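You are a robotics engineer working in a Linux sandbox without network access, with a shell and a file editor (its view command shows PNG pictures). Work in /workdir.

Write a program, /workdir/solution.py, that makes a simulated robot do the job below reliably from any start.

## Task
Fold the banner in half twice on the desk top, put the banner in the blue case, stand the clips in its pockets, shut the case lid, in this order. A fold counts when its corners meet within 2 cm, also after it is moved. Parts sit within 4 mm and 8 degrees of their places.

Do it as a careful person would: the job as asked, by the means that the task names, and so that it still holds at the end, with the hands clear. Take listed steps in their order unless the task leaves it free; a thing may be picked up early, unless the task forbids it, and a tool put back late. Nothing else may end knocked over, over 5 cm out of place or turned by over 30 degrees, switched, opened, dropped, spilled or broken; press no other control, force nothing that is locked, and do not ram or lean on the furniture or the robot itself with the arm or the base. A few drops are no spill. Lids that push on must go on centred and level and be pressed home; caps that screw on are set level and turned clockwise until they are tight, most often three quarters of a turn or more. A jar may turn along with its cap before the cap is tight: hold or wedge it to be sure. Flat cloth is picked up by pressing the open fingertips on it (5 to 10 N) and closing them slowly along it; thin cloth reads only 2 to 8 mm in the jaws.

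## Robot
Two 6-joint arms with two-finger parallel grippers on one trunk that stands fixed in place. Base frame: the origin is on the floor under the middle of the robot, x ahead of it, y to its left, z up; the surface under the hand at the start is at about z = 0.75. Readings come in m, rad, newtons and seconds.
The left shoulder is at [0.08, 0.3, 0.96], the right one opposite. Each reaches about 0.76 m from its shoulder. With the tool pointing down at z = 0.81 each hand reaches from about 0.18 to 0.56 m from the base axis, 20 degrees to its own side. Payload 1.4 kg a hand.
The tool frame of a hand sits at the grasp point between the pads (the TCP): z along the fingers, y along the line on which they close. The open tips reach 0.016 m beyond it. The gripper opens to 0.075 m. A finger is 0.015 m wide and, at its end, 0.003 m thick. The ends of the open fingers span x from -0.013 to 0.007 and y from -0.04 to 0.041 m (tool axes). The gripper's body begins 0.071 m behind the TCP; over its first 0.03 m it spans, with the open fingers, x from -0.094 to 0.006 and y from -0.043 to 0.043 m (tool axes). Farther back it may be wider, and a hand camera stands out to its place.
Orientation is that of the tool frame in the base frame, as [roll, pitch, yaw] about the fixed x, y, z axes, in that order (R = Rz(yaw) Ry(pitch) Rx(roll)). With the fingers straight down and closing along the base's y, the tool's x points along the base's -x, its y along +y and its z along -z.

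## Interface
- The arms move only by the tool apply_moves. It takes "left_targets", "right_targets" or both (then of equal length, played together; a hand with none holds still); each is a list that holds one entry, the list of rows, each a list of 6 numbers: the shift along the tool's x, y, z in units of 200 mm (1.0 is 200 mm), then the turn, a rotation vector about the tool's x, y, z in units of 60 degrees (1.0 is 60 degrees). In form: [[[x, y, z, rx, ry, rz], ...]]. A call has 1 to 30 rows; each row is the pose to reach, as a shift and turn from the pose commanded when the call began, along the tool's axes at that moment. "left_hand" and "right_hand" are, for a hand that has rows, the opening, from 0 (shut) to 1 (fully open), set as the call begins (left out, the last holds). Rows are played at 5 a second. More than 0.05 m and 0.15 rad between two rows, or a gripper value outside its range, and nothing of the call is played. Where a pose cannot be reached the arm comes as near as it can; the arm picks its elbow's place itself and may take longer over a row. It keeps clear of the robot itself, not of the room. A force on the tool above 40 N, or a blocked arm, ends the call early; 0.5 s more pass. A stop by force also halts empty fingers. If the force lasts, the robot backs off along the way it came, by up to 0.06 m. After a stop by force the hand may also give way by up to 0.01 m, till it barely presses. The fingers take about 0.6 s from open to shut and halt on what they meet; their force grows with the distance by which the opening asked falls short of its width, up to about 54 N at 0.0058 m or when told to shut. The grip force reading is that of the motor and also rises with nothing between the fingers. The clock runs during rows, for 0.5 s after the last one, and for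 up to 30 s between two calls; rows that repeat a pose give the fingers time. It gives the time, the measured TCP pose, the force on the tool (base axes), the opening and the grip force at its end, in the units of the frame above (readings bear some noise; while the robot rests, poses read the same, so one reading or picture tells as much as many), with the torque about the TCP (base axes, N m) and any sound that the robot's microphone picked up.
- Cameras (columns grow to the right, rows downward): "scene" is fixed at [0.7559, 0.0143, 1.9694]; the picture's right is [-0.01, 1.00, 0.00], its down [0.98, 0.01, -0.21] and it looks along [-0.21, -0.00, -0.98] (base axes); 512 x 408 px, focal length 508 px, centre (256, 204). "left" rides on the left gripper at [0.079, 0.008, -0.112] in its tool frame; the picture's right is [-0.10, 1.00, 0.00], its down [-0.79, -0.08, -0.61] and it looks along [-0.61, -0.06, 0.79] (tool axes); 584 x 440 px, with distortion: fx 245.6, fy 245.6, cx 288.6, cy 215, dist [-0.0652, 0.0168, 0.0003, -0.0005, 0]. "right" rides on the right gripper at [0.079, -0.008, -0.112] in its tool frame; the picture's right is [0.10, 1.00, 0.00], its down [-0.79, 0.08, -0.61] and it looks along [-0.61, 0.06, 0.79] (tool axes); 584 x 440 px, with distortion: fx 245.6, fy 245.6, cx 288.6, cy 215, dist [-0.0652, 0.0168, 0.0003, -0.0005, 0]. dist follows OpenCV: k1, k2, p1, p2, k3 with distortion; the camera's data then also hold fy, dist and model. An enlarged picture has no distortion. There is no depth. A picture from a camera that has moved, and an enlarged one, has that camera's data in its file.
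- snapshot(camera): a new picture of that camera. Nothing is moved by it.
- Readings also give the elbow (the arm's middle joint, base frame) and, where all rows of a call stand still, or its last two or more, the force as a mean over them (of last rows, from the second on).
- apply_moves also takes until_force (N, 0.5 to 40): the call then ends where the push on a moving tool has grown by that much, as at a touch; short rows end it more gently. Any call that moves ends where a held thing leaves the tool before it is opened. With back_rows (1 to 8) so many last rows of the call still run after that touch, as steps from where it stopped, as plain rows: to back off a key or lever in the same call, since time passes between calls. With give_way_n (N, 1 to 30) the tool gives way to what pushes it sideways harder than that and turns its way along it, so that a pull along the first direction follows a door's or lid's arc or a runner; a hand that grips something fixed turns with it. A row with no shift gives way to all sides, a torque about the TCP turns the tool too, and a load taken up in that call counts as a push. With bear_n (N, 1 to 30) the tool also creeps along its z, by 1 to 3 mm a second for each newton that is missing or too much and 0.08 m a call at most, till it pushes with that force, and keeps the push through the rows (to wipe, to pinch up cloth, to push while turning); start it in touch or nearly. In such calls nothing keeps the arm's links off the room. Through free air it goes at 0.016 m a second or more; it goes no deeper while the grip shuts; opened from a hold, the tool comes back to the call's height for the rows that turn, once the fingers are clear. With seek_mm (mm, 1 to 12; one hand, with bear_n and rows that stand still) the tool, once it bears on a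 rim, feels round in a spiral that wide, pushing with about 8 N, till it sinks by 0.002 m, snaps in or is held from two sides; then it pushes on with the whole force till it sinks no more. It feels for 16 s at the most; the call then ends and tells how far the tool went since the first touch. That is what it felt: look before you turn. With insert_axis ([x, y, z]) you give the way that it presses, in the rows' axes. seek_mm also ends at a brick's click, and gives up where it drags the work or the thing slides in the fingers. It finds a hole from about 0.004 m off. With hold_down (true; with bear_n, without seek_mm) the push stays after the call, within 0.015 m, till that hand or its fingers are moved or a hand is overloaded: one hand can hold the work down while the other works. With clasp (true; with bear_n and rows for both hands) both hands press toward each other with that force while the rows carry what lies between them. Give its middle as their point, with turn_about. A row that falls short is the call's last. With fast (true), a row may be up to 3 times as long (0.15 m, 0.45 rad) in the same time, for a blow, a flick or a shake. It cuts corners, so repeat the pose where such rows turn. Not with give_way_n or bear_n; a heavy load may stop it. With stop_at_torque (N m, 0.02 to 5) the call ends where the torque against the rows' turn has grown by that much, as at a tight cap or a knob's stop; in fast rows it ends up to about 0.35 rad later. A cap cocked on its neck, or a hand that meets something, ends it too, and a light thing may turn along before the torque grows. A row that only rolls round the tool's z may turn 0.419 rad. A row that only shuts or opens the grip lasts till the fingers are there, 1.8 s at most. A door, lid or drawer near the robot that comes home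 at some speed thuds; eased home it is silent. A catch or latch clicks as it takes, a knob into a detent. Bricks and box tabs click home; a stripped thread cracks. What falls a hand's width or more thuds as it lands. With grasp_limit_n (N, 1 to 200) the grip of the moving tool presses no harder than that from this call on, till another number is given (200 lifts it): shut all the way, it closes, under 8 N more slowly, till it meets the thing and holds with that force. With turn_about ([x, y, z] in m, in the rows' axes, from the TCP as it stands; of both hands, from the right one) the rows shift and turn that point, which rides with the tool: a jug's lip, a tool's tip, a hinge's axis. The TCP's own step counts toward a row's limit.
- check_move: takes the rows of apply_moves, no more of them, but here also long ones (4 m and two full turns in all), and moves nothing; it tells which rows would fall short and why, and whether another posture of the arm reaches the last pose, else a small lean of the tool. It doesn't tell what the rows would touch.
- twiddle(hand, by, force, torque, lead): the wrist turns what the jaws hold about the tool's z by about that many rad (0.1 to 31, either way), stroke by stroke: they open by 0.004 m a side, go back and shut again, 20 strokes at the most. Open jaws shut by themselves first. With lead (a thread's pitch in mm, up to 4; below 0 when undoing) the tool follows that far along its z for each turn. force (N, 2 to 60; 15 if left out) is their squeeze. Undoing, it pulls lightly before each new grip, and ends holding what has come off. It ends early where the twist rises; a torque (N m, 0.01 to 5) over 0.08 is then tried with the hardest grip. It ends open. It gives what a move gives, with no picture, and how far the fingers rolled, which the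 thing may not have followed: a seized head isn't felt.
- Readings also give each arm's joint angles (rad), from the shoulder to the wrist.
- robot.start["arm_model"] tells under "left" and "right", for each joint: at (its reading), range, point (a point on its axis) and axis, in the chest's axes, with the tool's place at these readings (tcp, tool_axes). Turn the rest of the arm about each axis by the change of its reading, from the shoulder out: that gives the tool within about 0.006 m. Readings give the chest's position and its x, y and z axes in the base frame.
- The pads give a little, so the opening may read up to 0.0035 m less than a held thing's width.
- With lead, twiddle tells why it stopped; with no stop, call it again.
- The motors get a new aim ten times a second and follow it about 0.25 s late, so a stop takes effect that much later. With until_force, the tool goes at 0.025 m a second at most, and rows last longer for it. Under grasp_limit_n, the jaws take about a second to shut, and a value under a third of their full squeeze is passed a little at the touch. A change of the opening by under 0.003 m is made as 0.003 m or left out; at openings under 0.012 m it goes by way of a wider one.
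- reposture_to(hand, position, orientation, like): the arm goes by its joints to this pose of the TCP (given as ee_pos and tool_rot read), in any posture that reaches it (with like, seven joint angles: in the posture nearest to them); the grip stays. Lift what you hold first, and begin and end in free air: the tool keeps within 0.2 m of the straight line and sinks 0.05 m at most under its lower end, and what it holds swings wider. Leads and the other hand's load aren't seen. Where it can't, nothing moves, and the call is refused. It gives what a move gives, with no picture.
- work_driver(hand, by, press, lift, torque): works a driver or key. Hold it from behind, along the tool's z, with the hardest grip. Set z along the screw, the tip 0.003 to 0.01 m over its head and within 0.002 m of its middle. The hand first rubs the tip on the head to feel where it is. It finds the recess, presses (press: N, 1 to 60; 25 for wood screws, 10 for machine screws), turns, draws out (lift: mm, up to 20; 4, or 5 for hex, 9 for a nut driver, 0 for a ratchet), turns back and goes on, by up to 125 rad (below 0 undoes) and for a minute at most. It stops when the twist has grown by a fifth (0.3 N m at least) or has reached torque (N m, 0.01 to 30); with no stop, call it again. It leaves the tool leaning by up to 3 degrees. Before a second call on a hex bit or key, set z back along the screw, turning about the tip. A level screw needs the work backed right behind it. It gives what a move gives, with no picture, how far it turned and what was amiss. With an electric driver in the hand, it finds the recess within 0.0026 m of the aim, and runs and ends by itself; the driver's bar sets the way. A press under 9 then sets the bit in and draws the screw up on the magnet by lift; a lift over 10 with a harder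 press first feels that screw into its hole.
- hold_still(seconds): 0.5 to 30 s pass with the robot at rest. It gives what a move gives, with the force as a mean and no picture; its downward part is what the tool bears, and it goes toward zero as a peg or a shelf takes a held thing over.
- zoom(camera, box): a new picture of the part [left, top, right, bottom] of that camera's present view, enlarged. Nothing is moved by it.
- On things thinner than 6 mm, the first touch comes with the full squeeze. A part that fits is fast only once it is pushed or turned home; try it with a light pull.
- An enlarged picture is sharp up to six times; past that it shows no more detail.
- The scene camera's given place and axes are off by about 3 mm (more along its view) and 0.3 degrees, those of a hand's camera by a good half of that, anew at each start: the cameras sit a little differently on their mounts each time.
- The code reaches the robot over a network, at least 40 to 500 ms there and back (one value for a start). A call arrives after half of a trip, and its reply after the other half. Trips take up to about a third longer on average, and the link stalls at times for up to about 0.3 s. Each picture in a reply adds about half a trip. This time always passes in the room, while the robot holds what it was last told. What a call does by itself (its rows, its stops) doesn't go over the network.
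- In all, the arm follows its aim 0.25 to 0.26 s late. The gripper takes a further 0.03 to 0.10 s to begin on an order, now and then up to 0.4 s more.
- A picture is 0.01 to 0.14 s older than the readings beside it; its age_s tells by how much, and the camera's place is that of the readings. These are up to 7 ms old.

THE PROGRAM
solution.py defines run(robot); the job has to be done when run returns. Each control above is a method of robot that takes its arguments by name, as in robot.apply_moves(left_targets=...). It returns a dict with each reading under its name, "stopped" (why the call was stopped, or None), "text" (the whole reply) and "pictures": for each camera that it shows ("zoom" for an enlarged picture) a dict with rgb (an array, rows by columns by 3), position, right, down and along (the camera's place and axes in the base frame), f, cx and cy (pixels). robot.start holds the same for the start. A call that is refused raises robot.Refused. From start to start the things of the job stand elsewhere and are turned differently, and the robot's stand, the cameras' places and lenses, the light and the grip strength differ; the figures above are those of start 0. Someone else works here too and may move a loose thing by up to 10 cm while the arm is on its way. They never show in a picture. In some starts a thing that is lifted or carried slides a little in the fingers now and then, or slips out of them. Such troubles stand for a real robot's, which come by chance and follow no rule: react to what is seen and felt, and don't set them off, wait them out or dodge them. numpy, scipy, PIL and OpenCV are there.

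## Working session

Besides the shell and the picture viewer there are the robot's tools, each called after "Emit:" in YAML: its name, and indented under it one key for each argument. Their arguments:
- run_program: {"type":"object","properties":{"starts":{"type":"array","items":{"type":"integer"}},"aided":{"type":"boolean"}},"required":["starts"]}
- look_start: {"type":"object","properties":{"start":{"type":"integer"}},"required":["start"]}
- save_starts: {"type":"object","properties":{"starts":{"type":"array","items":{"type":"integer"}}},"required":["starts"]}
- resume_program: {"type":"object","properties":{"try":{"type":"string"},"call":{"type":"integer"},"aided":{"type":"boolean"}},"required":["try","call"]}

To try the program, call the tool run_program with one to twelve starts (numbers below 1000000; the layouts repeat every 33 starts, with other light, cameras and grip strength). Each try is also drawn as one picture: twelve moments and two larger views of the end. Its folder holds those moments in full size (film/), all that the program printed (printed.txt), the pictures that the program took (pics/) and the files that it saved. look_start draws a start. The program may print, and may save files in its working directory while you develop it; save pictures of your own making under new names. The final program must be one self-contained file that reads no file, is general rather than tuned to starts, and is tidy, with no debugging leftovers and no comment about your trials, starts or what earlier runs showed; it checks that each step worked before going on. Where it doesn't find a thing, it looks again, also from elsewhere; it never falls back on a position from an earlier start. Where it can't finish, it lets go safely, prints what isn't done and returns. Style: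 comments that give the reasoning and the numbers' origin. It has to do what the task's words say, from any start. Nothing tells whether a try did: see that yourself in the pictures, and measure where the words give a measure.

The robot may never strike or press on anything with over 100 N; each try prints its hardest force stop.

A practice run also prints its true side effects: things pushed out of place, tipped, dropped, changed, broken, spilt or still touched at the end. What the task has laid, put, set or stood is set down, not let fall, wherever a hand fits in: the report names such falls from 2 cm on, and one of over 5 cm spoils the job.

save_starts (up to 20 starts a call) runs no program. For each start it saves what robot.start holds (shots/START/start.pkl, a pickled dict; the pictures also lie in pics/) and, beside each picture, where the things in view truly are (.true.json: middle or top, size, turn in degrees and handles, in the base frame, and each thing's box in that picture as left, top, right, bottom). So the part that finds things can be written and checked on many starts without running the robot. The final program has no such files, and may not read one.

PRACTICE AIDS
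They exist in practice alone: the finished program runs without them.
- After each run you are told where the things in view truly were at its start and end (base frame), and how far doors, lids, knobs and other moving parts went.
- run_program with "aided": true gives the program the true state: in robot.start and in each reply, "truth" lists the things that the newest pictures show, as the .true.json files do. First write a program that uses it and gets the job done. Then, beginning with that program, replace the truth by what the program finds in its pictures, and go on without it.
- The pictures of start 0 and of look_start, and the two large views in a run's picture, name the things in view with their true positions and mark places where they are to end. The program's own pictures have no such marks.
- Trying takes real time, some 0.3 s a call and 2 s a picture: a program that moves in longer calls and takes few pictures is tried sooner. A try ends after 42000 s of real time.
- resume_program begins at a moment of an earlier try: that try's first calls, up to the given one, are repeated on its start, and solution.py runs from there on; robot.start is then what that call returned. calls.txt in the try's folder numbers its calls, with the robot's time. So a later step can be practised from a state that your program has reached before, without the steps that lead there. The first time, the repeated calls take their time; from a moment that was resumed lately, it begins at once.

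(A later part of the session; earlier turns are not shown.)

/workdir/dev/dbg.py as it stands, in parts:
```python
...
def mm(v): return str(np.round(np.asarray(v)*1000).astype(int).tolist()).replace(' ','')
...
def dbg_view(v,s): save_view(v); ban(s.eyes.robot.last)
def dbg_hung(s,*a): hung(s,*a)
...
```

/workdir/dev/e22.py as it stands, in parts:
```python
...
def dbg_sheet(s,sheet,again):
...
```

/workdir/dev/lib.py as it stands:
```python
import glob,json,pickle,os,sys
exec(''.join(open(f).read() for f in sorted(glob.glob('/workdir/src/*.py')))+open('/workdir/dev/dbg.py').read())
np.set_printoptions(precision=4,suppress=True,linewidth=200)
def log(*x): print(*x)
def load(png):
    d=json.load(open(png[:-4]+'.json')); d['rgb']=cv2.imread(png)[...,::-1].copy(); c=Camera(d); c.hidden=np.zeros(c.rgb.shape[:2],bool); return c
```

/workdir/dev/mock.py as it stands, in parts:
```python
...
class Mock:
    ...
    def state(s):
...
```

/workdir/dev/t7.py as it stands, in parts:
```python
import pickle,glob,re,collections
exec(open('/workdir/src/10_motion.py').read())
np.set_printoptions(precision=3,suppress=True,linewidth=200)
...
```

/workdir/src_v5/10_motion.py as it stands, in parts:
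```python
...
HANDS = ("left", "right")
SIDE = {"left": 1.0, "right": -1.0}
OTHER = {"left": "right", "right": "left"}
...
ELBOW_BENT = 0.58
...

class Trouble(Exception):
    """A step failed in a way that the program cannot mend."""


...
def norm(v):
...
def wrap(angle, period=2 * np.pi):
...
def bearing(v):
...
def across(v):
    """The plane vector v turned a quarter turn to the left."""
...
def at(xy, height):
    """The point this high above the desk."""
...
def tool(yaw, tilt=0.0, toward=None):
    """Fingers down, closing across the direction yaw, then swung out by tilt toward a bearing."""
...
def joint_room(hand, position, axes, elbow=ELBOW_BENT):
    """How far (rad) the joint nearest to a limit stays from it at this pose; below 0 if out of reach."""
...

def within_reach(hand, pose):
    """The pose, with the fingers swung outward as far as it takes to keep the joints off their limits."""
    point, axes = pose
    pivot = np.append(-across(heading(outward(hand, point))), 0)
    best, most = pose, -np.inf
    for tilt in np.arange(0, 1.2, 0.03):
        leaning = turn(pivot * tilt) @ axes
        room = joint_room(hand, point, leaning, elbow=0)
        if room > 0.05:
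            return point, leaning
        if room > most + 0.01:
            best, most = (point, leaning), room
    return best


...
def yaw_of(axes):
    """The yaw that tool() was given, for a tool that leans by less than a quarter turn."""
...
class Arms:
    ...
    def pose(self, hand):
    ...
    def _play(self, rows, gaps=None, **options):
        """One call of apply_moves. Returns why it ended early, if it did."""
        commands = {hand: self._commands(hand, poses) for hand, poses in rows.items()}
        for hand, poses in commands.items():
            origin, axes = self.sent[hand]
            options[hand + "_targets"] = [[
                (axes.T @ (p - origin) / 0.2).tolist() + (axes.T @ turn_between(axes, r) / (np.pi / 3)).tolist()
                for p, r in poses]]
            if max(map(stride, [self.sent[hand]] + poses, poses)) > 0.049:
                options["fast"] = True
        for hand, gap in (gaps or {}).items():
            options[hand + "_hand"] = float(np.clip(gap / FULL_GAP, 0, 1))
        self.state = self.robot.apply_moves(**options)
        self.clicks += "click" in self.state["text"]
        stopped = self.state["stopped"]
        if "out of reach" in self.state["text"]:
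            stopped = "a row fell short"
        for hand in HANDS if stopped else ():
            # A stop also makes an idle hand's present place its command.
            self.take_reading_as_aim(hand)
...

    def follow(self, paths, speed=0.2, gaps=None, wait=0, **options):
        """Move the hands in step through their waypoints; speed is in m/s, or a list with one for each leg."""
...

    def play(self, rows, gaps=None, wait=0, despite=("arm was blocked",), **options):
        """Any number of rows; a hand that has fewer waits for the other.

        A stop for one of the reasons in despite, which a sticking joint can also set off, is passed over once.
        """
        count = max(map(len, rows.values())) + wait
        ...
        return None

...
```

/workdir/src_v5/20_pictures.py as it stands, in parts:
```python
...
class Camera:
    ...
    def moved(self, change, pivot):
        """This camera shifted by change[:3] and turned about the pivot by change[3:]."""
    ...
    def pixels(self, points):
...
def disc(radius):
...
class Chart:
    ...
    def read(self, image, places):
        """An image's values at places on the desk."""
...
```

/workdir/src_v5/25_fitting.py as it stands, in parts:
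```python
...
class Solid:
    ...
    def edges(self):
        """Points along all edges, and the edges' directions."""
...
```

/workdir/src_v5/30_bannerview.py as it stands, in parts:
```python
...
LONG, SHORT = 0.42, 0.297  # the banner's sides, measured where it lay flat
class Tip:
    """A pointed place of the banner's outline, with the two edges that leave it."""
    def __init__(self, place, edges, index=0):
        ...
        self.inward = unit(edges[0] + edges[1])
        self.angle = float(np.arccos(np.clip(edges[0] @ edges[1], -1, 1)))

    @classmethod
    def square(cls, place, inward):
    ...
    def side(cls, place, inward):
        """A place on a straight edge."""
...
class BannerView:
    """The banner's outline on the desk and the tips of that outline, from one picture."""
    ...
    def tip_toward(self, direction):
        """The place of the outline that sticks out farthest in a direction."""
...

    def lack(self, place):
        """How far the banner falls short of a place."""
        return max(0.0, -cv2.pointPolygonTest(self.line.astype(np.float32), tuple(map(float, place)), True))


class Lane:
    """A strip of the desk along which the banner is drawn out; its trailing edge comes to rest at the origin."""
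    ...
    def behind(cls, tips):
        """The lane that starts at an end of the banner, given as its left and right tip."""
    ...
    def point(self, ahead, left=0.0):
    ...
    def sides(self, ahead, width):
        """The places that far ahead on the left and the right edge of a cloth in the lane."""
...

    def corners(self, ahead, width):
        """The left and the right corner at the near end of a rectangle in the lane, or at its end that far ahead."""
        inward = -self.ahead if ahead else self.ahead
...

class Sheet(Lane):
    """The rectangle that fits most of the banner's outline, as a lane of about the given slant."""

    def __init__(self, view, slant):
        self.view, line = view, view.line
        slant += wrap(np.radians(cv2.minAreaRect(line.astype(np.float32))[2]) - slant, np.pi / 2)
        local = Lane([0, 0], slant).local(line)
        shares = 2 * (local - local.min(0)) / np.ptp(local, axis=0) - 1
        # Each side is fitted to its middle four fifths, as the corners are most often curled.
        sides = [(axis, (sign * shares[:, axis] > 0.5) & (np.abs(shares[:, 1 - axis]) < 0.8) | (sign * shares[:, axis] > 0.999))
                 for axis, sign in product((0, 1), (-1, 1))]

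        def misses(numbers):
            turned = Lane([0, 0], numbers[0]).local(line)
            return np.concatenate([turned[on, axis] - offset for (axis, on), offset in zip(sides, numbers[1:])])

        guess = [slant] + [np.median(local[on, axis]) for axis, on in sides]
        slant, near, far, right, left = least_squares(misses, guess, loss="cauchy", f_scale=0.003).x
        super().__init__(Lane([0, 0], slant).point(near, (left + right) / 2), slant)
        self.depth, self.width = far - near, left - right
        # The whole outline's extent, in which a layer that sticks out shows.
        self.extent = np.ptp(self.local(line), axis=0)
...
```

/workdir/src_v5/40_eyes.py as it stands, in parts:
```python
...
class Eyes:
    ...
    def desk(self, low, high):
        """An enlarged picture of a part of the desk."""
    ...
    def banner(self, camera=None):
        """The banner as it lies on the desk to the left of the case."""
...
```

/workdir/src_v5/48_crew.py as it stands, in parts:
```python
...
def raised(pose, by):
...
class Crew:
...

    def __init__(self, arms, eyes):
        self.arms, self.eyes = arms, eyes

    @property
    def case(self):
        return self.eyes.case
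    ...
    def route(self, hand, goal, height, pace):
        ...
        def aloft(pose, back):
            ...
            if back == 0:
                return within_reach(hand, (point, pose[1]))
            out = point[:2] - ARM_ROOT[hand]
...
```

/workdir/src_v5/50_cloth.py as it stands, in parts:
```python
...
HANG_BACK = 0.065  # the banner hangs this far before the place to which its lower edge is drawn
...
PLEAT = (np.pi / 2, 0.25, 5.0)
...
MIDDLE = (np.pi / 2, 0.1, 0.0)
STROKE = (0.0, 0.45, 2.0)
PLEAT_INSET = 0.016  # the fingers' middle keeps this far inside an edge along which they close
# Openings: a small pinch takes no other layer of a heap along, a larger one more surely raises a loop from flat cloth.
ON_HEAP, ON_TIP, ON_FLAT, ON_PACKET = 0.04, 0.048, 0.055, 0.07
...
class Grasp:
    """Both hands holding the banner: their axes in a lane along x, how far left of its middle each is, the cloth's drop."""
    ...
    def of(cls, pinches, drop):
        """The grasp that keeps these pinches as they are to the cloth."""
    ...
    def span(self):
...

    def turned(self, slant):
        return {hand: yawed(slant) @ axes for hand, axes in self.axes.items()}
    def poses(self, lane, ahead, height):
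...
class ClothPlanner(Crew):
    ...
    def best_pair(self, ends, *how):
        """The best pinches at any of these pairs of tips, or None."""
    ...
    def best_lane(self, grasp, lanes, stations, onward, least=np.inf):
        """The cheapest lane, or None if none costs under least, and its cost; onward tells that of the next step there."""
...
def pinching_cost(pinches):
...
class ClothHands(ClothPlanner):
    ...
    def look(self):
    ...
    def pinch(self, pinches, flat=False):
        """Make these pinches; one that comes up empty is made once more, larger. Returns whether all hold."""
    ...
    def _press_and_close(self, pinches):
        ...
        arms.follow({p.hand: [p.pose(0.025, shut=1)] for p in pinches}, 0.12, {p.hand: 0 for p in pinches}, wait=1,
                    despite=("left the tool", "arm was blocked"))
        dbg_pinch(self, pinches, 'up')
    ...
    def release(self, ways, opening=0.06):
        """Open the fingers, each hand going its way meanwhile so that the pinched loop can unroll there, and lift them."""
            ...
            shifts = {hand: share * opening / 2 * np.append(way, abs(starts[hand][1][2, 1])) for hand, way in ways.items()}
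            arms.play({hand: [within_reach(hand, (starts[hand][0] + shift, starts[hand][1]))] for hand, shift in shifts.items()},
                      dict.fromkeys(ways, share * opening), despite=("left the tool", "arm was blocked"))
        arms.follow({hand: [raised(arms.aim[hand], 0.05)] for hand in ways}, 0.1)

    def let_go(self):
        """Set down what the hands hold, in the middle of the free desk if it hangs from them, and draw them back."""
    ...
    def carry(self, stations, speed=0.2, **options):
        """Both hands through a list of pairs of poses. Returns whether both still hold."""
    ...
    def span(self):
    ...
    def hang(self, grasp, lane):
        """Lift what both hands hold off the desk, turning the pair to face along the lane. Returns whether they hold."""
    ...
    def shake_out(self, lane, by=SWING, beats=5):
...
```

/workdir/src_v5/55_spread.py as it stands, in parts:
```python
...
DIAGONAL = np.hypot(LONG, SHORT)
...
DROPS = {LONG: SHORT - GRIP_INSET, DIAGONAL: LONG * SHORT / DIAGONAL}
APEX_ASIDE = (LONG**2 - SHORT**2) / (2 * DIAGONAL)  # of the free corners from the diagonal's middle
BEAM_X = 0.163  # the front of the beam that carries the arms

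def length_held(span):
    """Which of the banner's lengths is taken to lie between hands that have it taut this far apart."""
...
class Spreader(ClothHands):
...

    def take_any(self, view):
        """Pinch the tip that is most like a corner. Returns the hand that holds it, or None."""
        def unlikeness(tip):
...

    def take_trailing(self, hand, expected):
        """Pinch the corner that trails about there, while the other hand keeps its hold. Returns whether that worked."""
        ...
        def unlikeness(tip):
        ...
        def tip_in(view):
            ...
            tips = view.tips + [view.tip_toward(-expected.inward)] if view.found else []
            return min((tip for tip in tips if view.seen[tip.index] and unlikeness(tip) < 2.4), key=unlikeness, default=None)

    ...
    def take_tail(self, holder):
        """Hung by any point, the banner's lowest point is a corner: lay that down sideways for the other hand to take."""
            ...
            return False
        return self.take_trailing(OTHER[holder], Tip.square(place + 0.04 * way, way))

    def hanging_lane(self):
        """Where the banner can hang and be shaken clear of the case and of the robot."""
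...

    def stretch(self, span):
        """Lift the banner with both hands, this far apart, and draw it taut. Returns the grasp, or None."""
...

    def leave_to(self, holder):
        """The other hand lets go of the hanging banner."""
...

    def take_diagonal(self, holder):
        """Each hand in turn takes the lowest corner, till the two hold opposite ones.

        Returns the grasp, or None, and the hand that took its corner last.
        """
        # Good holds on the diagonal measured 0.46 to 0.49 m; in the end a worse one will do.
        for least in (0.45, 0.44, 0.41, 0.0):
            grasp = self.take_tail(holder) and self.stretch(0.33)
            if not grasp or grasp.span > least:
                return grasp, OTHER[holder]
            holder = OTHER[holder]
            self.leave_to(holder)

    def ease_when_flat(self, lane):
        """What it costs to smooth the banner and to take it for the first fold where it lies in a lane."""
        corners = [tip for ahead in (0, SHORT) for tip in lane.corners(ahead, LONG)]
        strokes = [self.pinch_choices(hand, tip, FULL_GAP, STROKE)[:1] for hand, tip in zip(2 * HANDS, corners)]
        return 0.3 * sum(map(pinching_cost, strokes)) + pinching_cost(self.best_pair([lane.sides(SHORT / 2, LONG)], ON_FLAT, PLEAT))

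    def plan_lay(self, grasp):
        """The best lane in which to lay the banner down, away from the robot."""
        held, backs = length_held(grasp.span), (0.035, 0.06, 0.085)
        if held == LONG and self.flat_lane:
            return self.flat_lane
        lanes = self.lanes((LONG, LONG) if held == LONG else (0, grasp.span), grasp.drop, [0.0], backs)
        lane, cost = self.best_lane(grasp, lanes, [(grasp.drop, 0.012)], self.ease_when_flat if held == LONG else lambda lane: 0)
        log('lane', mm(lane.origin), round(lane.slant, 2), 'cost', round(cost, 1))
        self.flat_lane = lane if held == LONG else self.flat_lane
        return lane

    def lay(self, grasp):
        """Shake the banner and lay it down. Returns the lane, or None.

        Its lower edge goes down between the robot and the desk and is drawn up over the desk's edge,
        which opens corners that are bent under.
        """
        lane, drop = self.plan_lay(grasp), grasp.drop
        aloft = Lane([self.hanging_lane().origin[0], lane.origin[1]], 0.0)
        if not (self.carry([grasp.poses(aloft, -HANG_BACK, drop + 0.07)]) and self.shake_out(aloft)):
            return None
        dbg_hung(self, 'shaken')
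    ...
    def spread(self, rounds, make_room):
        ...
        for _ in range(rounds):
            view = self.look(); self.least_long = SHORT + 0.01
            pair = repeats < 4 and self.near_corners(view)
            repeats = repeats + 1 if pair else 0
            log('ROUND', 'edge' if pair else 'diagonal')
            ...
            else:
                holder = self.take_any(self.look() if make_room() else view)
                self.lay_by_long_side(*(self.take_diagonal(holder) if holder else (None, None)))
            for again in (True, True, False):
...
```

```bash
cd /workdir; python3 - <<'E'
import re
p='src/30_bannerview.py'; s=open(p).read()
s=s.replace('''        self.angle = float(np.arccos(np.clip(edges[0] @ edges[1], -1, 1)))
''','''        self.angle = float(np.arccos(np.clip(edges[0] @ edges[1], -1, 1)))
        self.lack = 0.0  # by how much the cloth falls short of it
''')
s=s.replace('''    def lack(self, place):
        """How far the banner falls short of a place."""
        return max(0.0, -cv2.pointPolygonTest(self.line.astype(np.float32), tuple(map(float, place)), True))
''','''    def straight(self, index, steps):
        """A point of the line that fits the outline these steps on from an index, and its direction."""
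        part = self.line[(index + steps) % len(self.line)]
        way = np.linalg.svd(part - part.mean(0), full_matrices=False)[2][0]
        return part.mean(0), way * np.sign(way @ (part[-1] - part[0]))

    def corner_toward(self, direction):
        """The corner farthest in a direction, placed where its two edges would meet even if it is turned in."""
        corner = self.tip_toward(direction)
        for _ in range(2):
            (first, onward), (second, back) = (self.straight(corner.index, sign * np.arange(28, 86)) for sign in (1, -1))
            if abs(onward @ back) < 0.9:
                place = first + onward * np.linalg.solve(np.column_stack([onward, -back]), second - first)[0]
                gaps = np.linalg.norm(self.line - place, axis=1)
                corner = Tip(place, [onward, back], int(gaps.argmin()))
                corner.lack = max(0.0, -cv2.pointPolygonTest(self.line.astype(np.float32), tuple(map(float, place)), True))
        return corner

    def along_edge(self, corner, sign, distance):
        """The place on the outline that far from a corner, counterclockwise if the sign is 1."""
        order = (corner.index + sign * np.arange(len(self.line))) % len(self.line)
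        index = order[np.argmax(np.linalg.norm(self.line[order] - corner.place, axis=1) >= distance)]
        return Tip.side(self.line[index], across(self.straight(index, np.arange(-22, 41) * sign)[1] * sign))

    def printed(self, lane, aheads, lefts):
        """The share of the banner that shows print in this part of a lane."""
        local = lane.local(self.chart.points[..., :2] - lane.origin)
        part = (cv2.erode(self.mask.astype(np.uint8), disc(4)) > 0) & (self.hidden == 0)
        for axis, (low, high) in enumerate((aheads, lefts)):
            part &= (low < local[..., axis]) & (local[..., axis] < high)
        return (self.tint[part] < 0.3).sum() / (part.sum() + 100)
''')
s=s[:s.index('class Sheet(Lane):')]+'''class Sheet(Lane):
    """The banner as a lane of about the given slant that starts between its two near corners."""

    def __init__(self, view, slant):
        way = Lane([0, 0], slant)
        self.view, self.near = view, [view.corner_toward(0.8 * side * way.left - way.ahead) for side in (1, -1)]
        lane = Lane.behind(self.near)
        super().__init__(lane.origin, lane.slant)
        self.width = norm(self.near[0].place - self.near[1].place)
        local = self.local(view.line - self.origin)
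        self.extent = np.ptp(local, axis=0)
        # The depth in each of five strips, which a layer that sticks out adds to.
        strips = [local[abs(local[:, 1] - share * self.width) < 0.06 * self.width, 0] for share in (0.4, 0.2, 0, -0.2, -0.4)]
        self.depths = np.array([np.ptp(strip) if len(strip) else 0.0 for strip in strips])
        self.depth = float(np.median(self.depths))
        log('sheet', mm(self.origin), round(self.slant, 2), 'w', mm(self.width), 'd', mm(self.depths), 'ext', mm(self.extent), 'corners', [(mm(c.lack), round(np.degrees(c.angle))) for c in self.near], 'A', round(view.area, 3))

    def on_sides(self, distance):
        """The places on the left and the right edge that far from the near corners."""
        return [self.view.along_edge(corner, sign, distance) for corner, sign in zip(self.near, (-1, 1))]
'''
open(p,'w').write(s)
E
cat > dev/t11.py <<'E'
exec(open('/workdir/dev/lib.py').read())
import re
out=[]
def log(*x): out.append(' '.join(map(str,x)))
for r in sorted(glob.glob('/workdir/runs/030_*')):
    ck=pickle.load(open(r+'/ck_cal.pkl','rb')); cp=ck['first']['place']
    low,high=cp+[-0.21,0.1],cp+[0.36,0.84]; print('==',r)
    prev=None
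    for f in sorted(glob.glob(r+'/pics/*_zoom.png')):
        c=load(f); c=c.moved(ck['E']['scene_error'],ck['ov']['position'])
        if c.focal[0]>1800: continue
        P=c.pixels(np.array([at(low,0),at(high,0)]))
        if P[:,0].max()<480 or P[:,0].min()>30: continue
        v=BannerView(c,low,high)
        if v.area<.08 or (prev and abs(prev-v.area)<2e-4): continue
        prev=v.area
        sh=Sheet(v,0.0); tf=f[:-4]+'.true.json'; e=''
        if os.path.exists(tf):
            T=[t for t in json.load(open(tf))['things'] if t['name']=='banner']
            C=np.array(T[0]['own_corners'])
            e=[mm(min(np.linalg.norm(C[:,:2]-k.place,axis=1))) for k in sh.near]
        print(f[-12:-9],out[-1],e)
E
python3 dev/t11.py 2>&1 | head -90
```

```text
== /workdir/runs/030_start0
173 sheet [335,85] 0.13 w 417 d [291,291,286,281,268] ext [297,414] corners [('3', 89), ('4', 91)] A 0.112 
215 sheet [363,86] 0.06 w 397 d [286,291,290,286,284] ext [293,405] corners [('4', 100), ('3', 102)] A 0.113 
258 sheet [384,79] -0.0 w 397 d [283,289,292,290,292] ext [299,407] corners [('8', 95), ('2', 99)] A 0.116 
274 sheet [396,114] -0.03 w 408 d [289,279,276,284,290] ext [292,417] corners [('4', 86), ('4', 92)] A 0.113 
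306 sheet [335,73] 0.11 w 412 d [273,260,255,245,240] ext [276,414] corners [('3', 91), ('4', 91)] A 0.103 
== /workdir/runs/030_start1
== /workdir/runs/030_start11
== /workdir/runs/030_start13
== /workdir/runs/030_start16
== /workdir/runs/030_start2
== /workdir/runs/030_start22
== /workdir/runs/030_start24
== /workdir/runs/030_start4
== /workdir/runs/030_start5
== /workdir/runs/030_start6
== /workdir/runs/030_start7
```

```bash
cd /workdir; ls runs/030_start1/pics | head -80 | tr '\n' ' '; python3 - <<'E'
import json,glob
for f in sorted(glob.glob('/workdir/runs/030_start1/pics/*_zoom.json'))[:14]:
    d=json.load(open(f)); print(f[-14:],round(d['f']),round(d['cx']),round(d['cy']),d.get('size'),list(d.keys()) if '003' in f else '')
E
```

```text
000_left.json 000_left.png 000_right.json 000_right.png 000_scene.json 000_scene.png 002_scene.json 002_scene.png 003_zoom.json 003_zoom.png 004_zoom.json 004_zoom.png 006_right.json 006_right.png 008_right.json 008_right.png 011_right.json 011_right.png 015_left.json 015_left.png 017_left.json 017_left.png 019_left.json 019_left.png 022_zoom.json 022_zoom.png 023_zoom.json 023_zoom.png 024_zoom.json 024_zoom.png 026_left.json 026_left.png 037_zoom.json 037_zoom.png 038_zoom.json 038_zoom.png 041_left.json 041_left.png 052_zoom.json 052_zoom.png 053_zoom.json 053_zoom.png 054_zoom.json 054_zoom.png 064_left.json 064_left.png 068_scene.json 068_scene.png 070_zoom.json 070_zoom.png 080_right.json 080_right.png 091_scene.json 091_scene.png 095_scene.json 095_scene.png 103_zoom.json 103_zoom.png 113_left.json 113_left.png 122_scene.json 122_scene.png 126_scene.json 126_scene.png 137_zoom.json 137_zoom.png 138_zoom.json 138_zoom.png 139_zoom.json 139_zoom.png 140_zoom.json 140_zoom.png 171_zoom.json 171_zoom.png 172_zoom.json 172_zoom.png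 173_zoom.json 173_zoom.png 174_zoom.json 174_zoom.png /003_zoom.json 1089 522 264 None ['position', 'right', 'down', 'along', 'f', 'cx', 'cy', 'age_s']
/004_zoom.json 1165 543 256 None 
/022_zoom.json 711 166 148 None 
/023_zoom.json 666 165 132 None 
/024_zoom.json 711 166 148 None 
/037_zoom.json 666 165 132 None 
/038_zoom.json 711 166 148 None 
/052_zoom.json 666 165 132 None 
/053_zoom.json 711 166 148 None 
/054_zoom.json 711 166 148 None 
/070_zoom.json 711 166 148 None 
/103_zoom.json 711 166 148 None 
/137_zoom.json 711 166 148 None 
/138_zoom.json 3712 233 604 None 
```

```bash
cd /workdir; python3 - <<'E'
s=open('dev/t11.py').read()
s=s.replace("if c.focal[0]>1800: continue","if c.focal[0]>1000: continue").replace("        if P[:,0].max()<480 or P[:,0].min()>30: continue\n","")
s=s.replace("abs(prev-v.area)<2e-4","abs(prev-v.area)<6e-4")
open('dev/t11.py','w').write(s)
E
python3 dev/t11.py 2>&1 | head -90; ls runs/030_start1/pics/*true* | head -3
```

```text
== /workdir/runs/030_start0
173 sheet [335,85] 0.13 w 417 d [291,291,286,281,268] ext [297,414] corners [('3', 89), ('4', 91)] A 0.112 
215 sheet [363,86] 0.06 w 397 d [286,291,290,286,284] ext [293,405] corners [('4', 100), ('3', 102)] A 0.113 
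258 sheet [384,79] -0.0 w 397 d [283,289,292,290,292] ext [299,407] corners [('8', 95), ('2', 99)] A 0.116 
274 sheet [396,114] -0.03 w 408 d [289,279,276,284,290] ext [292,417] corners [('4', 86), ('4', 92)] A 0.113 
306 sheet [335,73] 0.11 w 412 d [273,260,255,245,240] ext [276,414] corners [('3', 91), ('4', 91)] A 0.103 
== /workdir/runs/030_start1
137 sheet [297,154] -0.01 w 418 d [292,290,289,289,288] ext [294,416] corners [('4', 87), ('5', 90)] A 0.118 
171 sheet [324,159] 0.03 w 411 d [287,289,284,290,294] ext [295,412] corners [('4', 87), ('4', 98)] A 0.114 
213 sheet [338,154] 0.03 w 409 d [288,286,285,290,293] ext [294,417] corners [('5', 84), ('2', 97)] A 0.116 
229 sheet [387,150] 0.09 w 405 d [289,286,277,276,283] ext [289,427] corners [('5', 86), ('3', 95)] A 0.114 
260 sheet [358,119] 0.0 w 385 d [238,232,237,240,243] ext [244,402] corners [('5', 87), ('6', 90)] A 0.09 
288 sheet [344,167] -0.03 w 412 d [242,240,240,251,250] ext [256,413] corners [('3', 91), ('0', 95)] A 0.097 
317 sheet [352,119] 0.01 w 415 d [249,251,252,240,241] ext [256,414] corners [('0', 101), ('7', 91)] A 0.099 
345 sheet [331,136] 0.01 w 417 d [255,252,253,252,249] ext [258,415] corners [('6', 91), ('10', 89)] A 0.102 
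377 sheet [349,143] 0.03 w 392 d [253,251,251,250,248] ext [255,400] corners [('0', 97), ('7', 97)] A 0.098 
404 sheet [355,131] 0.02 w 375 d [249,249,252,250,248] ext [252,400] corners [('5', 116), ('4', 100)] A 0.096 
== /workdir/runs/030_start11
315 sheet [348,215] -0.33 w 408 d [189,218,254,280,288] ext [292,409] corners [('2', 89), ('6', 90)] A 0.096 
352 sheet [336,204] -0.29 w 407 d [198,224,240,280,288] ext [297,407] corners [('13', 96), ('3', 93)] A 0.095 
380 sheet [330,203] -0.26 w 410 d [218,227,246,278,290] ext [295,411] corners [('1', 97), ('5', 94)] A 0.098 
== /workdir/runs/030_start13
186 sheet [383,286] 0.12 w 415 d [272,252,236,218,204] ext [276,415] corners [('5', 92), ('2', 92)] A 0.094 
215 sheet [319,325] -0.1 w 414 d [242,254,259,260,261] ext [267,415] corners [('5', 94), ('11', 89)] A 0.104 
265 sheet [357,327] -0.06 w 402 d [231,252,257,259,254] ext [262,408] corners [('2', 100), ('6', 93)] A 0.1 
322 sheet [389,329] -0.03 w 399 d [233,253,258,260,255] ext [265,407] corners [('4', 102), ('7', 91)] A 0.099 
== /workdir/runs/030_start16
140 sheet [294,-24] 0.01 w 416 d [295,292,290,288,283] ext [297,416] corners [('4', 89), ('5', 89)] A 0.117 
169 sheet [300,-24] -0.0 w 414 d [295,293,292,293,291] ext [297,416] corners [('3', 90), ('0', 91)] A 0.12 
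192 sheet [311,-25] 0.01 w 410 d [292,294,293,292,289] ext [296,414] corners [('3', 90), ('0', 94)] A 0.118 
208 sheet [319,-24] -0.08 w 399 d [280,271,271,281,286] ext [286,429] corners [('3', 91), ('4', 85)] A 0.111 
250 sheet [357,-23] -0.04 w 417 d [232,230,236,239,243] ext [250,412] corners [('11', 87), ('4', 93)] A 0.093 
264 sheet [358,-25] -0.06 w 410 d [227,228,235,239,241] ext [249,407] corners [('12', 93), ('8', 96)] A 0.092 
292 sheet [346,-15] -0.07 w 415 d [241,240,240,242,258] ext [266,411] corners [('6', 94), ('13', 90)] A 0.095 
321 sheet [344,-46] 0.01 w 417 d [251,246,239,236,233] ext [255,414] corners [('13', 87), ('7', 90)] A 0.097 
== /workdir/runs/030_start2
== /workdir/runs/030_start22
170 sheet [417,275] -0.12 w 410 d [224,219,236,237,254] ext [263,410] corners [('4', 93), ('3', 92)] A 0.09 
209 sheet [362,243] -0.03 w 414 d [280,289,293,296,297] ext [298,414] corners [('12', 90), ('7', 93)] A 0.117 
266 sheet [392,265] -0.04 w 405 d [293,294,294,294,290] ext [300,414] corners [('3', 91), ('3', 100)] A 0.119 
283 sheet [423,262] 0.02 w 404 d [292,290,284,280,282] ext [298,422] corners [('3', 90), ('3', 98)] A 0.115 
== /workdir/runs/030_start24
279 sheet [290,268] -0.07 w 412 d [276,280,287,293,293] ext [300,414] corners [('1', 92), ('0', 93)] A 0.112 
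321 sheet [315,268] -0.02 w 403 d [262,285,290,289,284] ext [295,409] corners [('0', 94), ('1', 96)] A 0.109 
362 sheet [333,273] 0.02 w 402 d [269,288,290,288,283] ext [292,407] corners [('0', 94), ('0', 102)] A 0.112 
378 sheet [298,268] 0.1 w 409 d [279,283,279,277,285] ext [286,422] corners [('3', 89), ('2', 78)] A 0.111 
== /workdir/runs/030_start4
252 sheet [427,27] 0.13 w 417 d [253,286,274,247,215] ext [287,413] corners [('4', 87), ('6', 91)] A 0.097 
289 sheet [418,14] -0.06 w 409 d [223,232,238,240,243] ext [249,415] corners [('2', 96), ('5', 91)] A 0.094 
318 sheet [433,42] -0.09 w 419 d [221,225,233,237,248] ext [252,415] corners [('8', 92), ('8', 91)] A 0.093 
344 sheet [408,14] -0.01 w 418 d [240,237,239,239,240] ext [244,415] corners [('17', 92), ('9', 91)] A 0.097 
372 sheet [421,43] -0.09 w 417 d [229,231,237,242,252] ext [260,412] corners [('8', 92), ('8', 90)] A 0.093 
== /workdir/runs/030_start5
258 sheet [378,-24] 0.1 w 415 d [261,260,256,252,245] ext [266,414] corners [('3', 90), ('1', 92)] A 0.102 
289 sheet [412,-31] 0.09 w 404 d [293,295,292,288,281] ext [306,403] corners [('4', 92), ('1', 94)] A 0.111 
331 sheet [444,9] -0.15 w 412 d [209,226,240,254,255] ext [264,408] corners [('3', 92), ('7', 85)] A 0.088 
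== /workdir/runs/030_start6
137 sheet [353,210] -0.04 w 417 d [241,241,247,253,250] ext [255,418] corners [('1', 91), ('3', 91)] A 0.1 
211 sheet [328,207] -0.1 w 420 d [249,254,258,281,291] ext [295,418] corners [('9', 87), ('9', 90)] A 0.107 
253 sheet [364,197] -0.02 w 407 d [293,294,292,290,273] ext [304,417] corners [('4', 95), ('5', 99)] A 0.116 
295 sheet [390,197] -0.08 w 398 d [291,293,292,291,279] ext [298,414] corners [('4', 96), ('0', 100)] A 0.118 
306 sheet [404,187] -0.04 w 393 d [292,288,278,275,279] ext [294,425] corners [('5', 92), ('4', 97)] A 0.112 
== /workdir/runs/030_start7
292 sheet [359,97] 0.04 w 411 d [255,253,252,240,238] ext [262,415] corners [('9', 92), ('5', 93)] A 0.098 
321 sheet [351,118] -0.04 w 419 d [256,254,256,255,253] ext [262,414] corners [('5', 91), ('12', 89)] A 0.102 ls: cannot access 'runs/030_start1/pics/*true*': No such file or directory
```

```bash
cd /workdir; cat > dev/t12.py <<'E'
exec(open('/workdir/dev/lib.py').read())
import re
def log(*x): pass
for r in sorted(glob.glob('/workdir/runs/030_*')):
    ck=pickle.load(open(r+'/ck_cal.pkl','rb')); cp=ck['first']['place']
    low,high=cp+[-0.21,0.1],cp+[0.36,0.84]
    for f in sorted(glob.glob(r+'/pics/*_zoom.png')):
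        c=load(f); c=c.moved(ck['E']['scene_error'],ck['ov']['position'])
        if c.focal[0]>1000: continue
        v=BannerView(c,low,high)
        if not .05<v.area<.075: continue
        lane=Lane([v.line[:,0].min(),(v.line[:,1].min()+v.line[:,1].max())/2],0)
        tips=[t for t in v.tips if t.place[0]<lane.origin[0]+.07]
        if len(tips)!=2: continue
        lane=Lane([lane.origin[0],np.mean([t.place[1] for t in tips])],0)
        print(r[-8:],f[-12:-9],'L %.3f R %.3f mid %.3f'%(v.printed(lane,(0,.1),(0.02,.25)),v.printed(lane,(0,.1),(-.25,-0.02)),v.printed(lane,(.13,.3),(-.08,.08))),[mm(t.place-lane.origin) for t in tips])
E
python3 dev/t12.py
```

```text
0_start0 145 L 0.107 R 0.000 mid 0.191 ['[0,-74]', '[38,74]']
0_start1 103 L 0.093 R 0.000 mid 0.201 ['[0,-79]', '[27,79]']
_start16 105 L 0.091 R 0.020 mid 0.252 ['[7,76]', '[0,-76]']
0_start2 182 L 0.079 R 0.000 mid 0.238 ['[62,-106]', '[0,106]']
0_start2 183 L 0.080 R 0.000 mid 0.237 ['[62,-106]', '[0,106]']
0_start2 184 L 0.079 R 0.000 mid 0.238 ['[62,-107]', '[0,107]']
0_start2 185 L 0.079 R 0.000 mid 0.238 ['[62,-106]', '[0,106]']
_start22 132 L 0.084 R 0.000 mid 0.250 ['[0,82]', '[35,-82]']
_start24 253 L 0.085 R 0.000 mid 0.000 ['[12,-91]', '[0,91]']
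0_start4 142 L 0.093 R 0.000 mid 0.197 ['[13,73]', '[0,-73]']
0_start4 218 L 0.087 R 0.000 mid 0.195 ['[41,-72]', '[0,72]']
0_start5 132 L 0.094 R 0.000 mid 0.210 ['[0,-81]', '[2,81]']
0_start5 161 L 0.000 R 0.182 mid 0.166 ['[13,56]', '[1,-56]']
0_start5 162 L 0.000 R 0.181 mid 0.167 ['[1,-56]', '[14,56]']
0_start5 163 L 0.000 R 0.179 mid 0.167 ['[1,-57]', '[15,57]']
0_start5 164 L 0.000 R 0.182 mid 0.166 ['[1,-56]', '[13,56]']
0_start5 230 L 0.083 R 0.000 mid 0.257 ['[3,98]', '[0,-98]']
0_start6 107 L 0.082 R 0.000 mid 0.252 ['[6,-91]', '[0,91]']
0_start7 190 L 0.061 R 0.000 mid 0.013 ['[49,94]', '[0,-94]']
0_start7 191 L 0.060 R 0.000 mid 0.014 ['[49,94]', '[0,-94]']
0_start7 192 L 0.059 R 0.000 mid 0.013 ['[48,93]', '[0,-93]']
0_start7 193 L 0.060 R 0.000 mid 0.013 ['[49,94]', '[0,-94]']
0_start7 219 L 0.061 R 0.000 mid 0.014 ['[39,91]', '[0,-91]']
0_start7 220 L 0.061 R 0.000 mid 0.014 ['[39,90]', '[0,-90]']
0_start7 221 L 0.061 R 0.000 mid 0.014 ['[39,89]', '[0,-89]']
0_start7 222 L 0.061 R 0.000 mid 0.014 ['[39,90]', '[0,-90]']
0_start7 265 L 0.000 R 0.074 mid 0.000 ['[21,-110]', '[0,110]']
```

```bash
cd /workdir; python3 - <<'E'
p='src/55_spread.py'; s=open(p).read()
a=s.index('    def stretch(self, span):'); b=s.index('    def leave_to(self, holder):')
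s=s[:a]+'''    def stretch(self, grasp):
        """Lift the banner with both hands and draw it taut. Returns the grasp as it is then, or None."""
        lane, height = self.hanging_lane(), grasp.drop + 0.06
        if not self.hang(grasp, lane):
            return None
        # The arms are soft: where the hands no longer follow, the cloth is taut.
        while grasp.span < DIAGONAL and grasp.span - self.span() < 0.022:
            grasp = grasp.spanning(grasp.span + 0.025)
            if not self.carry([grasp.poses(lane, -HANG_BACK, height)], 0.1):
                return None
        log('taut', mm(self.span() - 0.008)); dbg_hung(self, 'taut')
        return grasp.spanning(self.span() - 0.008)

    def stretch_corners(self, span):
        """The same for hands that hold a corner each and start this far apart."""
        aim = self.arms.aim
        slant = bearing(aim["left"][0] - aim["right"][0]) - np.pi / 2
        # Hands that point nearly along their arms take least room; a twisted grip does no harm at this stage.
        axes = {hand: tool(np.clip(wrap(yaw_of(aim[hand][1]) - slant) + 0.4 * SIDE[hand], -0.7, 0.7) - 0.4 * SIDE[hand]) for hand in HANDS}
        grasp = self.stretch(Grasp(axes, {hand: SIDE[hand] * span / 2 for hand in HANDS}, DROPS[LONG]))
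        return grasp and Grasp(axes, grasp.lefts, DROPS[length_held(grasp.span)])

'''+s[b:]
a=s.index('    def take_diagonal(self, holder):')
s=s[:a]+'''    def take_diagonal(self, holder):
        """Each hand in turn takes the lowest corner, till the two hold opposite ones. Returns the grasp, or None."""
        # Good holds on the diagonal measured 0.46 to 0.49 m; in the end a worse one will do.
        for least in (0.45, 0.44, 0.41, 0.0):
            grasp = self.take_tail(holder) and self.stretch_corners(0.33)
            if not grasp or grasp.span > least:
                return grasp
            holder = OTHER[holder]
            self.leave_to(holder)

    def ease_when_flat(self, lane):
        """What it costs to take the banner, to turn it over and to fold it, where it lies in a lane."""
        return sum(pinching_cost(self.best_pair([lane.sides(ahead, LONG)], ON_FLAT, PLEAT)) for ahead in (HEM, SHORT / 2))

    def plan_lay(self, grasp):
        """The best lane in which to lay the banner down, away from the robot."""
        held, backs = length_held(grasp.span), (0.035, 0.06, 0.085)
        if held == LONG and self.flat_lane:
            return self.flat_lane
        lanes = self.lanes((LONG, LONG) if held == LONG else (0, grasp.span), grasp.drop, [0.0], backs)
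        lane, cost = self.best_lane(grasp, lanes, [(grasp.drop, 0.012)], self.ease_when_flat if held == LONG else lambda lane: 0)
        log('lane', mm(lane.origin), round(lane.slant, 2), 'cost', round(cost, 1))
        self.flat_lane = lane if held == LONG else self.flat_lane
        return lane

    def lay(self, grasp):
        """Shake the banner and lay it down. Returns the lane, or None.

        Its lower edge goes down between the robot and the desk and is drawn up over the desk's edge,
        which opens corners that are bent under.
        """
        lane, drop = self.plan_lay(grasp), grasp.drop
        aloft = Lane([self.hanging_lane().origin[0], lane.origin[1]], 0.0)
        if not (self.carry([grasp.poses(aloft, -HANG_BACK, drop + 0.07)]) and self.shake_out(aloft)):
            return None
        dbg_hung(self, 'shaken')
        brink = self.edge - lane.origin[0]
        gap = brink - min((self.edge - BEAM_X) * 0.6, 0.05)
        stations = [(gap, drop - 0.08), (brink + 0.05, drop - 0.11), (0.6 * drop, 0.07), (drop - 0.035, 0.03), (drop, 0.012)]
        laid = (self.carry([grasp.poses(lane, gap, drop + 0.04)], 0.12, wait=5)
                and self.carry([grasp.poses(lane, *station) for station in stations], [0.12, 0.12, 0.15, 0.12, 0.08]))
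        return lane if laid else None

    def upper_corner(self, lane):
        """For the banner laid down by its diagonal: the hand on whose side the upper layer's free corner lies, and about where.

        Only one face is printed, with a stripe along each short side, so just one of the two layers shows a stripe:
        the upper one if the middle, where they overlap, shows print too.
        """
        view = self.eyes.banner()
        if view.found:
            lane = Lane(lane.point(lane.local(view.line - lane.origin)[:, 0].min()), lane.slant)
        striped = max(HANDS, key=lambda hand: view.printed(lane, (0, 0.1), sorted([0.02 * SIDE[hand], 0.25 * SIDE[hand]])))
        # The middle's share of print measured over 0.16 on the front and under 0.02 on the back.
        hand = striped if view.printed(lane, (0.13, 0.3), (-0.08, 0.08)) > 0.07 else OTHER[striped]
        dbg_view(view, self); log('upper', hand, 'striped', striped, round(view.printed(lane, (0.13, 0.3), (-0.08, 0.08)), 2))
        return hand, Tip.square(lane.point(0.015, SIDE[hand] * APEX_ASIDE), lane.ahead)

    def open_out(self, view):
        """Take the heap up and lay it down by a long side. A hand that took the lower layer's corner would twist it."""
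        holder = self.take_any(view)
        grasp = holder and self.take_diagonal(holder)
        for _ in range(3):
            lane = grasp and self.lay(grasp)
            if not lane:
                break
            if length_held(grasp.span) == LONG:
                self.release(dict.fromkeys(HANDS, 0.6 * lane.ahead), 0.05)
                break
            taker, corner = self.upper_corner(lane)
            self.release({taker: 0.6 * lane.ahead}, 0.05)
            grasp = self.take_trailing(taker, corner, 2.4) and self.stretch_corners(0.27)
            if grasp and grasp.span < SHORT + 0.01:
                self.leave_to(OTHER[taker])
                grasp = self.take_diagonal(OTHER[taker])
        self.let_go()

    def turn_over(self, pinches):
        """Lay the banner down anew by a pleat behind each near corner, so that its far edge trails and is drawn flat.

        A pinched corner stays creased; these are only turned up in a hem, which falls open when it next hangs.
        """
        grasp = self.pinch(pinches, flat=True) and self.stretch(Grasp.of(pinches, SHORT - HEM - ON_TIP / 2))
        lane = grasp and self.lay(grasp)
        if lane:
            self.release(dict.fromkeys(HANDS, lane.ahead), 0.04)
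        self.let_go()
        return bool(lane)

    def measure(self, slant=0.0):
        """The banner as a sheet, from a picture that it fills."""
        line = self.look().line
        low, high = line.min(0) - 0.03, line.max(0) + 0.03
        return Sheet(BannerView(self.eyes.desk(low, high), low, high), slant)

    @staticmethod
    def is_open(sheet):
        """Whether the banner lies in one layer but for its edges, with a long side toward the robot."""
        return (sheet.view.area > 0.55 * LONG * SHORT and -0.06 < sheet.width - LONG < 0.02
                and all(55 < np.degrees(corner.angle) < 130 for corner in sheet.near))

    @staticmethod
    def is_smooth(sheet, most_lack):
        """Whether its near edge has its whole length and two whole corners."""
        return sheet.width > LONG - 0.012 and all(corner.lack < most_lack and 80 < np.degrees(corner.angle) < 103 for corner in sheet.near)

    def spread(self, rounds, make_room):
        """Returns the sheet once both long edges in turn have lain smooth toward the robot, or None."""
        turns, smooth, self.tried = 0, False, []
        for _ in range(rounds):
            self.look()
            make_room()
            sheet = self.measure(); dbg_sheet(self, sheet)
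            # Blur takes up to 5 mm off a whole corner; one that is turned in lacks 11 mm or more.
            was_smooth, smooth = smooth, self.is_open(sheet) and self.is_smooth(sheet, 0.007 + 0.001 * turns)
            if smooth and was_smooth and sheet.depths.min() > SHORT - HEM - 0.03 or dbg_enough(self, sheet, turns):
                return sheet
            pinches = turns < 6 and self.is_open(sheet) and self.best_pair([sheet.on_sides(HEM)], ON_TIP, PLEAT)
            log('ROUND', 'turn' if pinches else 'diagonal', smooth)
            if pinches:
                turns, smooth = turns + 1, self.turn_over(pinches) and smooth
            else:
                turns, smooth = 0, False
                self.open_out(self.look())
        return None
'''
s=s.replace('''BEAM_X = 0.163  #''','''HEM = 0.042  # a pleat this far behind a corner leaves the corner itself free
BEAM_X = 0.163  #''')
s=s.replace('''    def take_any(self, view):''','''    def __init__(self, arms, eyes):
        super().__init__(arms, eyes)
        self.flat_lane, self.tried = None, []

    def take_any(self, view):''')
s=s.replace("def take_trailing(self, hand, expected):","def take_trailing(self, hand, expected, most_unlike):").replace("unlikeness(tip) < 2.4)","unlikeness(tip) < most_unlike)")
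s=s.replace("Tip.square(place + 0.04 * way, way))","Tip.square(place + 0.04 * way, way), 3.2)")
s=s.replace('''            self.look()
            make_room()
''','''            make_room()
''')
open(p,'w').write(s)

p='src/50_cloth.py'; s=open(p).read()
s=s.replace('''    def turned(self, slant):''','''    def spanning(self, span):
        return Grasp(self.axes, {hand: left + SIDE[hand] * (span - self.span) / 2 for hand, left in self.lefts.items()}, self.drop)

    def turned(self, slant):''')
s=s.replace("STROKE = (0.0, 0.45, 2.0)\n","")
s=s.replace('''            arms.play({hand: [within_reach(hand, (starts[hand][0] + shift, starts[hand][1]))] for hand, shift in shifts.items()},
                      dict.fromkeys(ways, share * opening), despite=("left the tool", "arm was blocked"))
        arms.follow({hand: [raised(arms.aim[hand], 0.05)] for hand in ways}, 0.1)''','''            arms.play({hand: [within_reach(hand, (starts[hand][0] + shift, starts[hand][1]), ELBOW_BENT)] for hand, shift in shifts.items()},
                      dict.fromkeys(ways, share * opening), despite=FALSE_ALARMS + ("left the tool",))
        arms.follow({hand: [within_reach(hand, raised(arms.aim[hand], 0.05), ELBOW_BENT)] for hand in ways}, 0.1)''')
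s=s.replace('despite=("left the tool", "arm was blocked"))','despite=FALSE_ALARMS + ("left the tool",))')
open(p,'w').write(s)

p='src/10_motion.py'; s=open(p).read()
s=s.replace("def within_reach(hand, pose):","def within_reach(hand, pose, elbow=0.0):").replace("room = joint_room(hand, point, leaning, elbow=0)","room = joint_room(hand, point, leaning, elbow)")
s=s.replace('''        if "out of reach" in self.state["text"]:
            stopped = "a row fell short"
''','''        short = re.search(r"out of reach.*?row (\\d+)", self.state["text"])
        if short and not stopped:
            stopped = f"fell short in row {short[1]}"
''')
s=s.replace('despite=("arm was blocked",), **options):','despite=FALSE_ALARMS, **options):')
s=s.replace('''

class Trouble(Exception):''','''# Reasons for a stop that a sticking joint can also set off.
FALSE_ALARMS = ("arm was blocked", "fell short")


class Trouble(Exception):''')
s=s.replace('''        """Any number of rows; a hand that has fewer waits for the other.

        A stop for one of the reasons in despite, which a sticking joint can also set off, is passed over once.
        """''','''        """Any number of rows; a hand that has fewer waits for the other. A stop for a reason in despite is passed over once."""''')
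open(p,'w').write(s)

p='src/48_crew.py'; s=open(p).read()
s=s.replace("return within_reach(hand, (point, pose[1]))","return within_reach(hand, (point, pose[1]), ELBOW_BENT)")
open(p,'w').write(s)

p='src/30_bannerview.py'; s=open(p).read()
a=s.index('\n    def corners(self, ahead, width):'); b=s.index('\n\nclass Sheet')
s=s[:a]+s[b:]
open(p,'w').write(s)
E
sed -n '/class Lane/,$p' src/30_bannerview.py | head -40
```

```text
class Lane:
    """A strip of the desk along which the banner is drawn out; its trailing edge comes to rest at the origin."""

    def __init__(self, origin, slant, cost=0.0):
        self.origin, self.slant, self.cost = np.array(origin), slant, cost
        self.ahead, self.left = heading(slant), across(heading(slant))

    @classmethod
    def behind(cls, tips):
        """The lane that starts at an end of the banner, given as its left and right tip."""
        return cls((tips[0].place + tips[1].place) / 2, bearing(tips[0].place - tips[1].place) - np.pi / 2)

    def point(self, ahead, left=0.0):
        return self.origin + ahead * self.ahead + left * self.left

    def local(self, way):
        return np.stack([way @ self.ahead, way @ self.left], -1)

    def sides(self, ahead, width):
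        """The places that far ahead on the left and the right edge of a cloth in the lane."""
        return [Tip.side(self.point(ahead, side * width / 2), -side * self.left) for side in (1, -1)]

    def ends(self, depth, left=0.0):
        """The places on the far and the near edge of a cloth in the lane."""
        return [Tip.side(self.point(depth, left), -self.ahead), Tip.side(self.point(0, left), self.ahead)]


class Sheet(Lane):
    """The banner as a lane of about the given slant that starts between its two near corners."""

    def __init__(self, view, slant):
        way = Lane([0, 0], slant)
        self.view, self.near = view, [view.corner_toward(0.8 * side * way.left - way.ahead) for side in (1, -1)]
        lane = Lane.behind(self.near)
        super().__init__(lane.origin, lane.slant)
        self.width = norm(self.near[0].place - self.near[1].place)
        local = self.local(view.line - self.origin)
        self.extent = np.ptp(local, axis=0)
        # The depth in each of five strips, which a layer that sticks out adds to.
        strips = [local[abs(local[:, 1] - share * self.width) < 0.06 * self.width, 0] for share in (0.4, 0.2, 0, -0.2, -0.4)]
```

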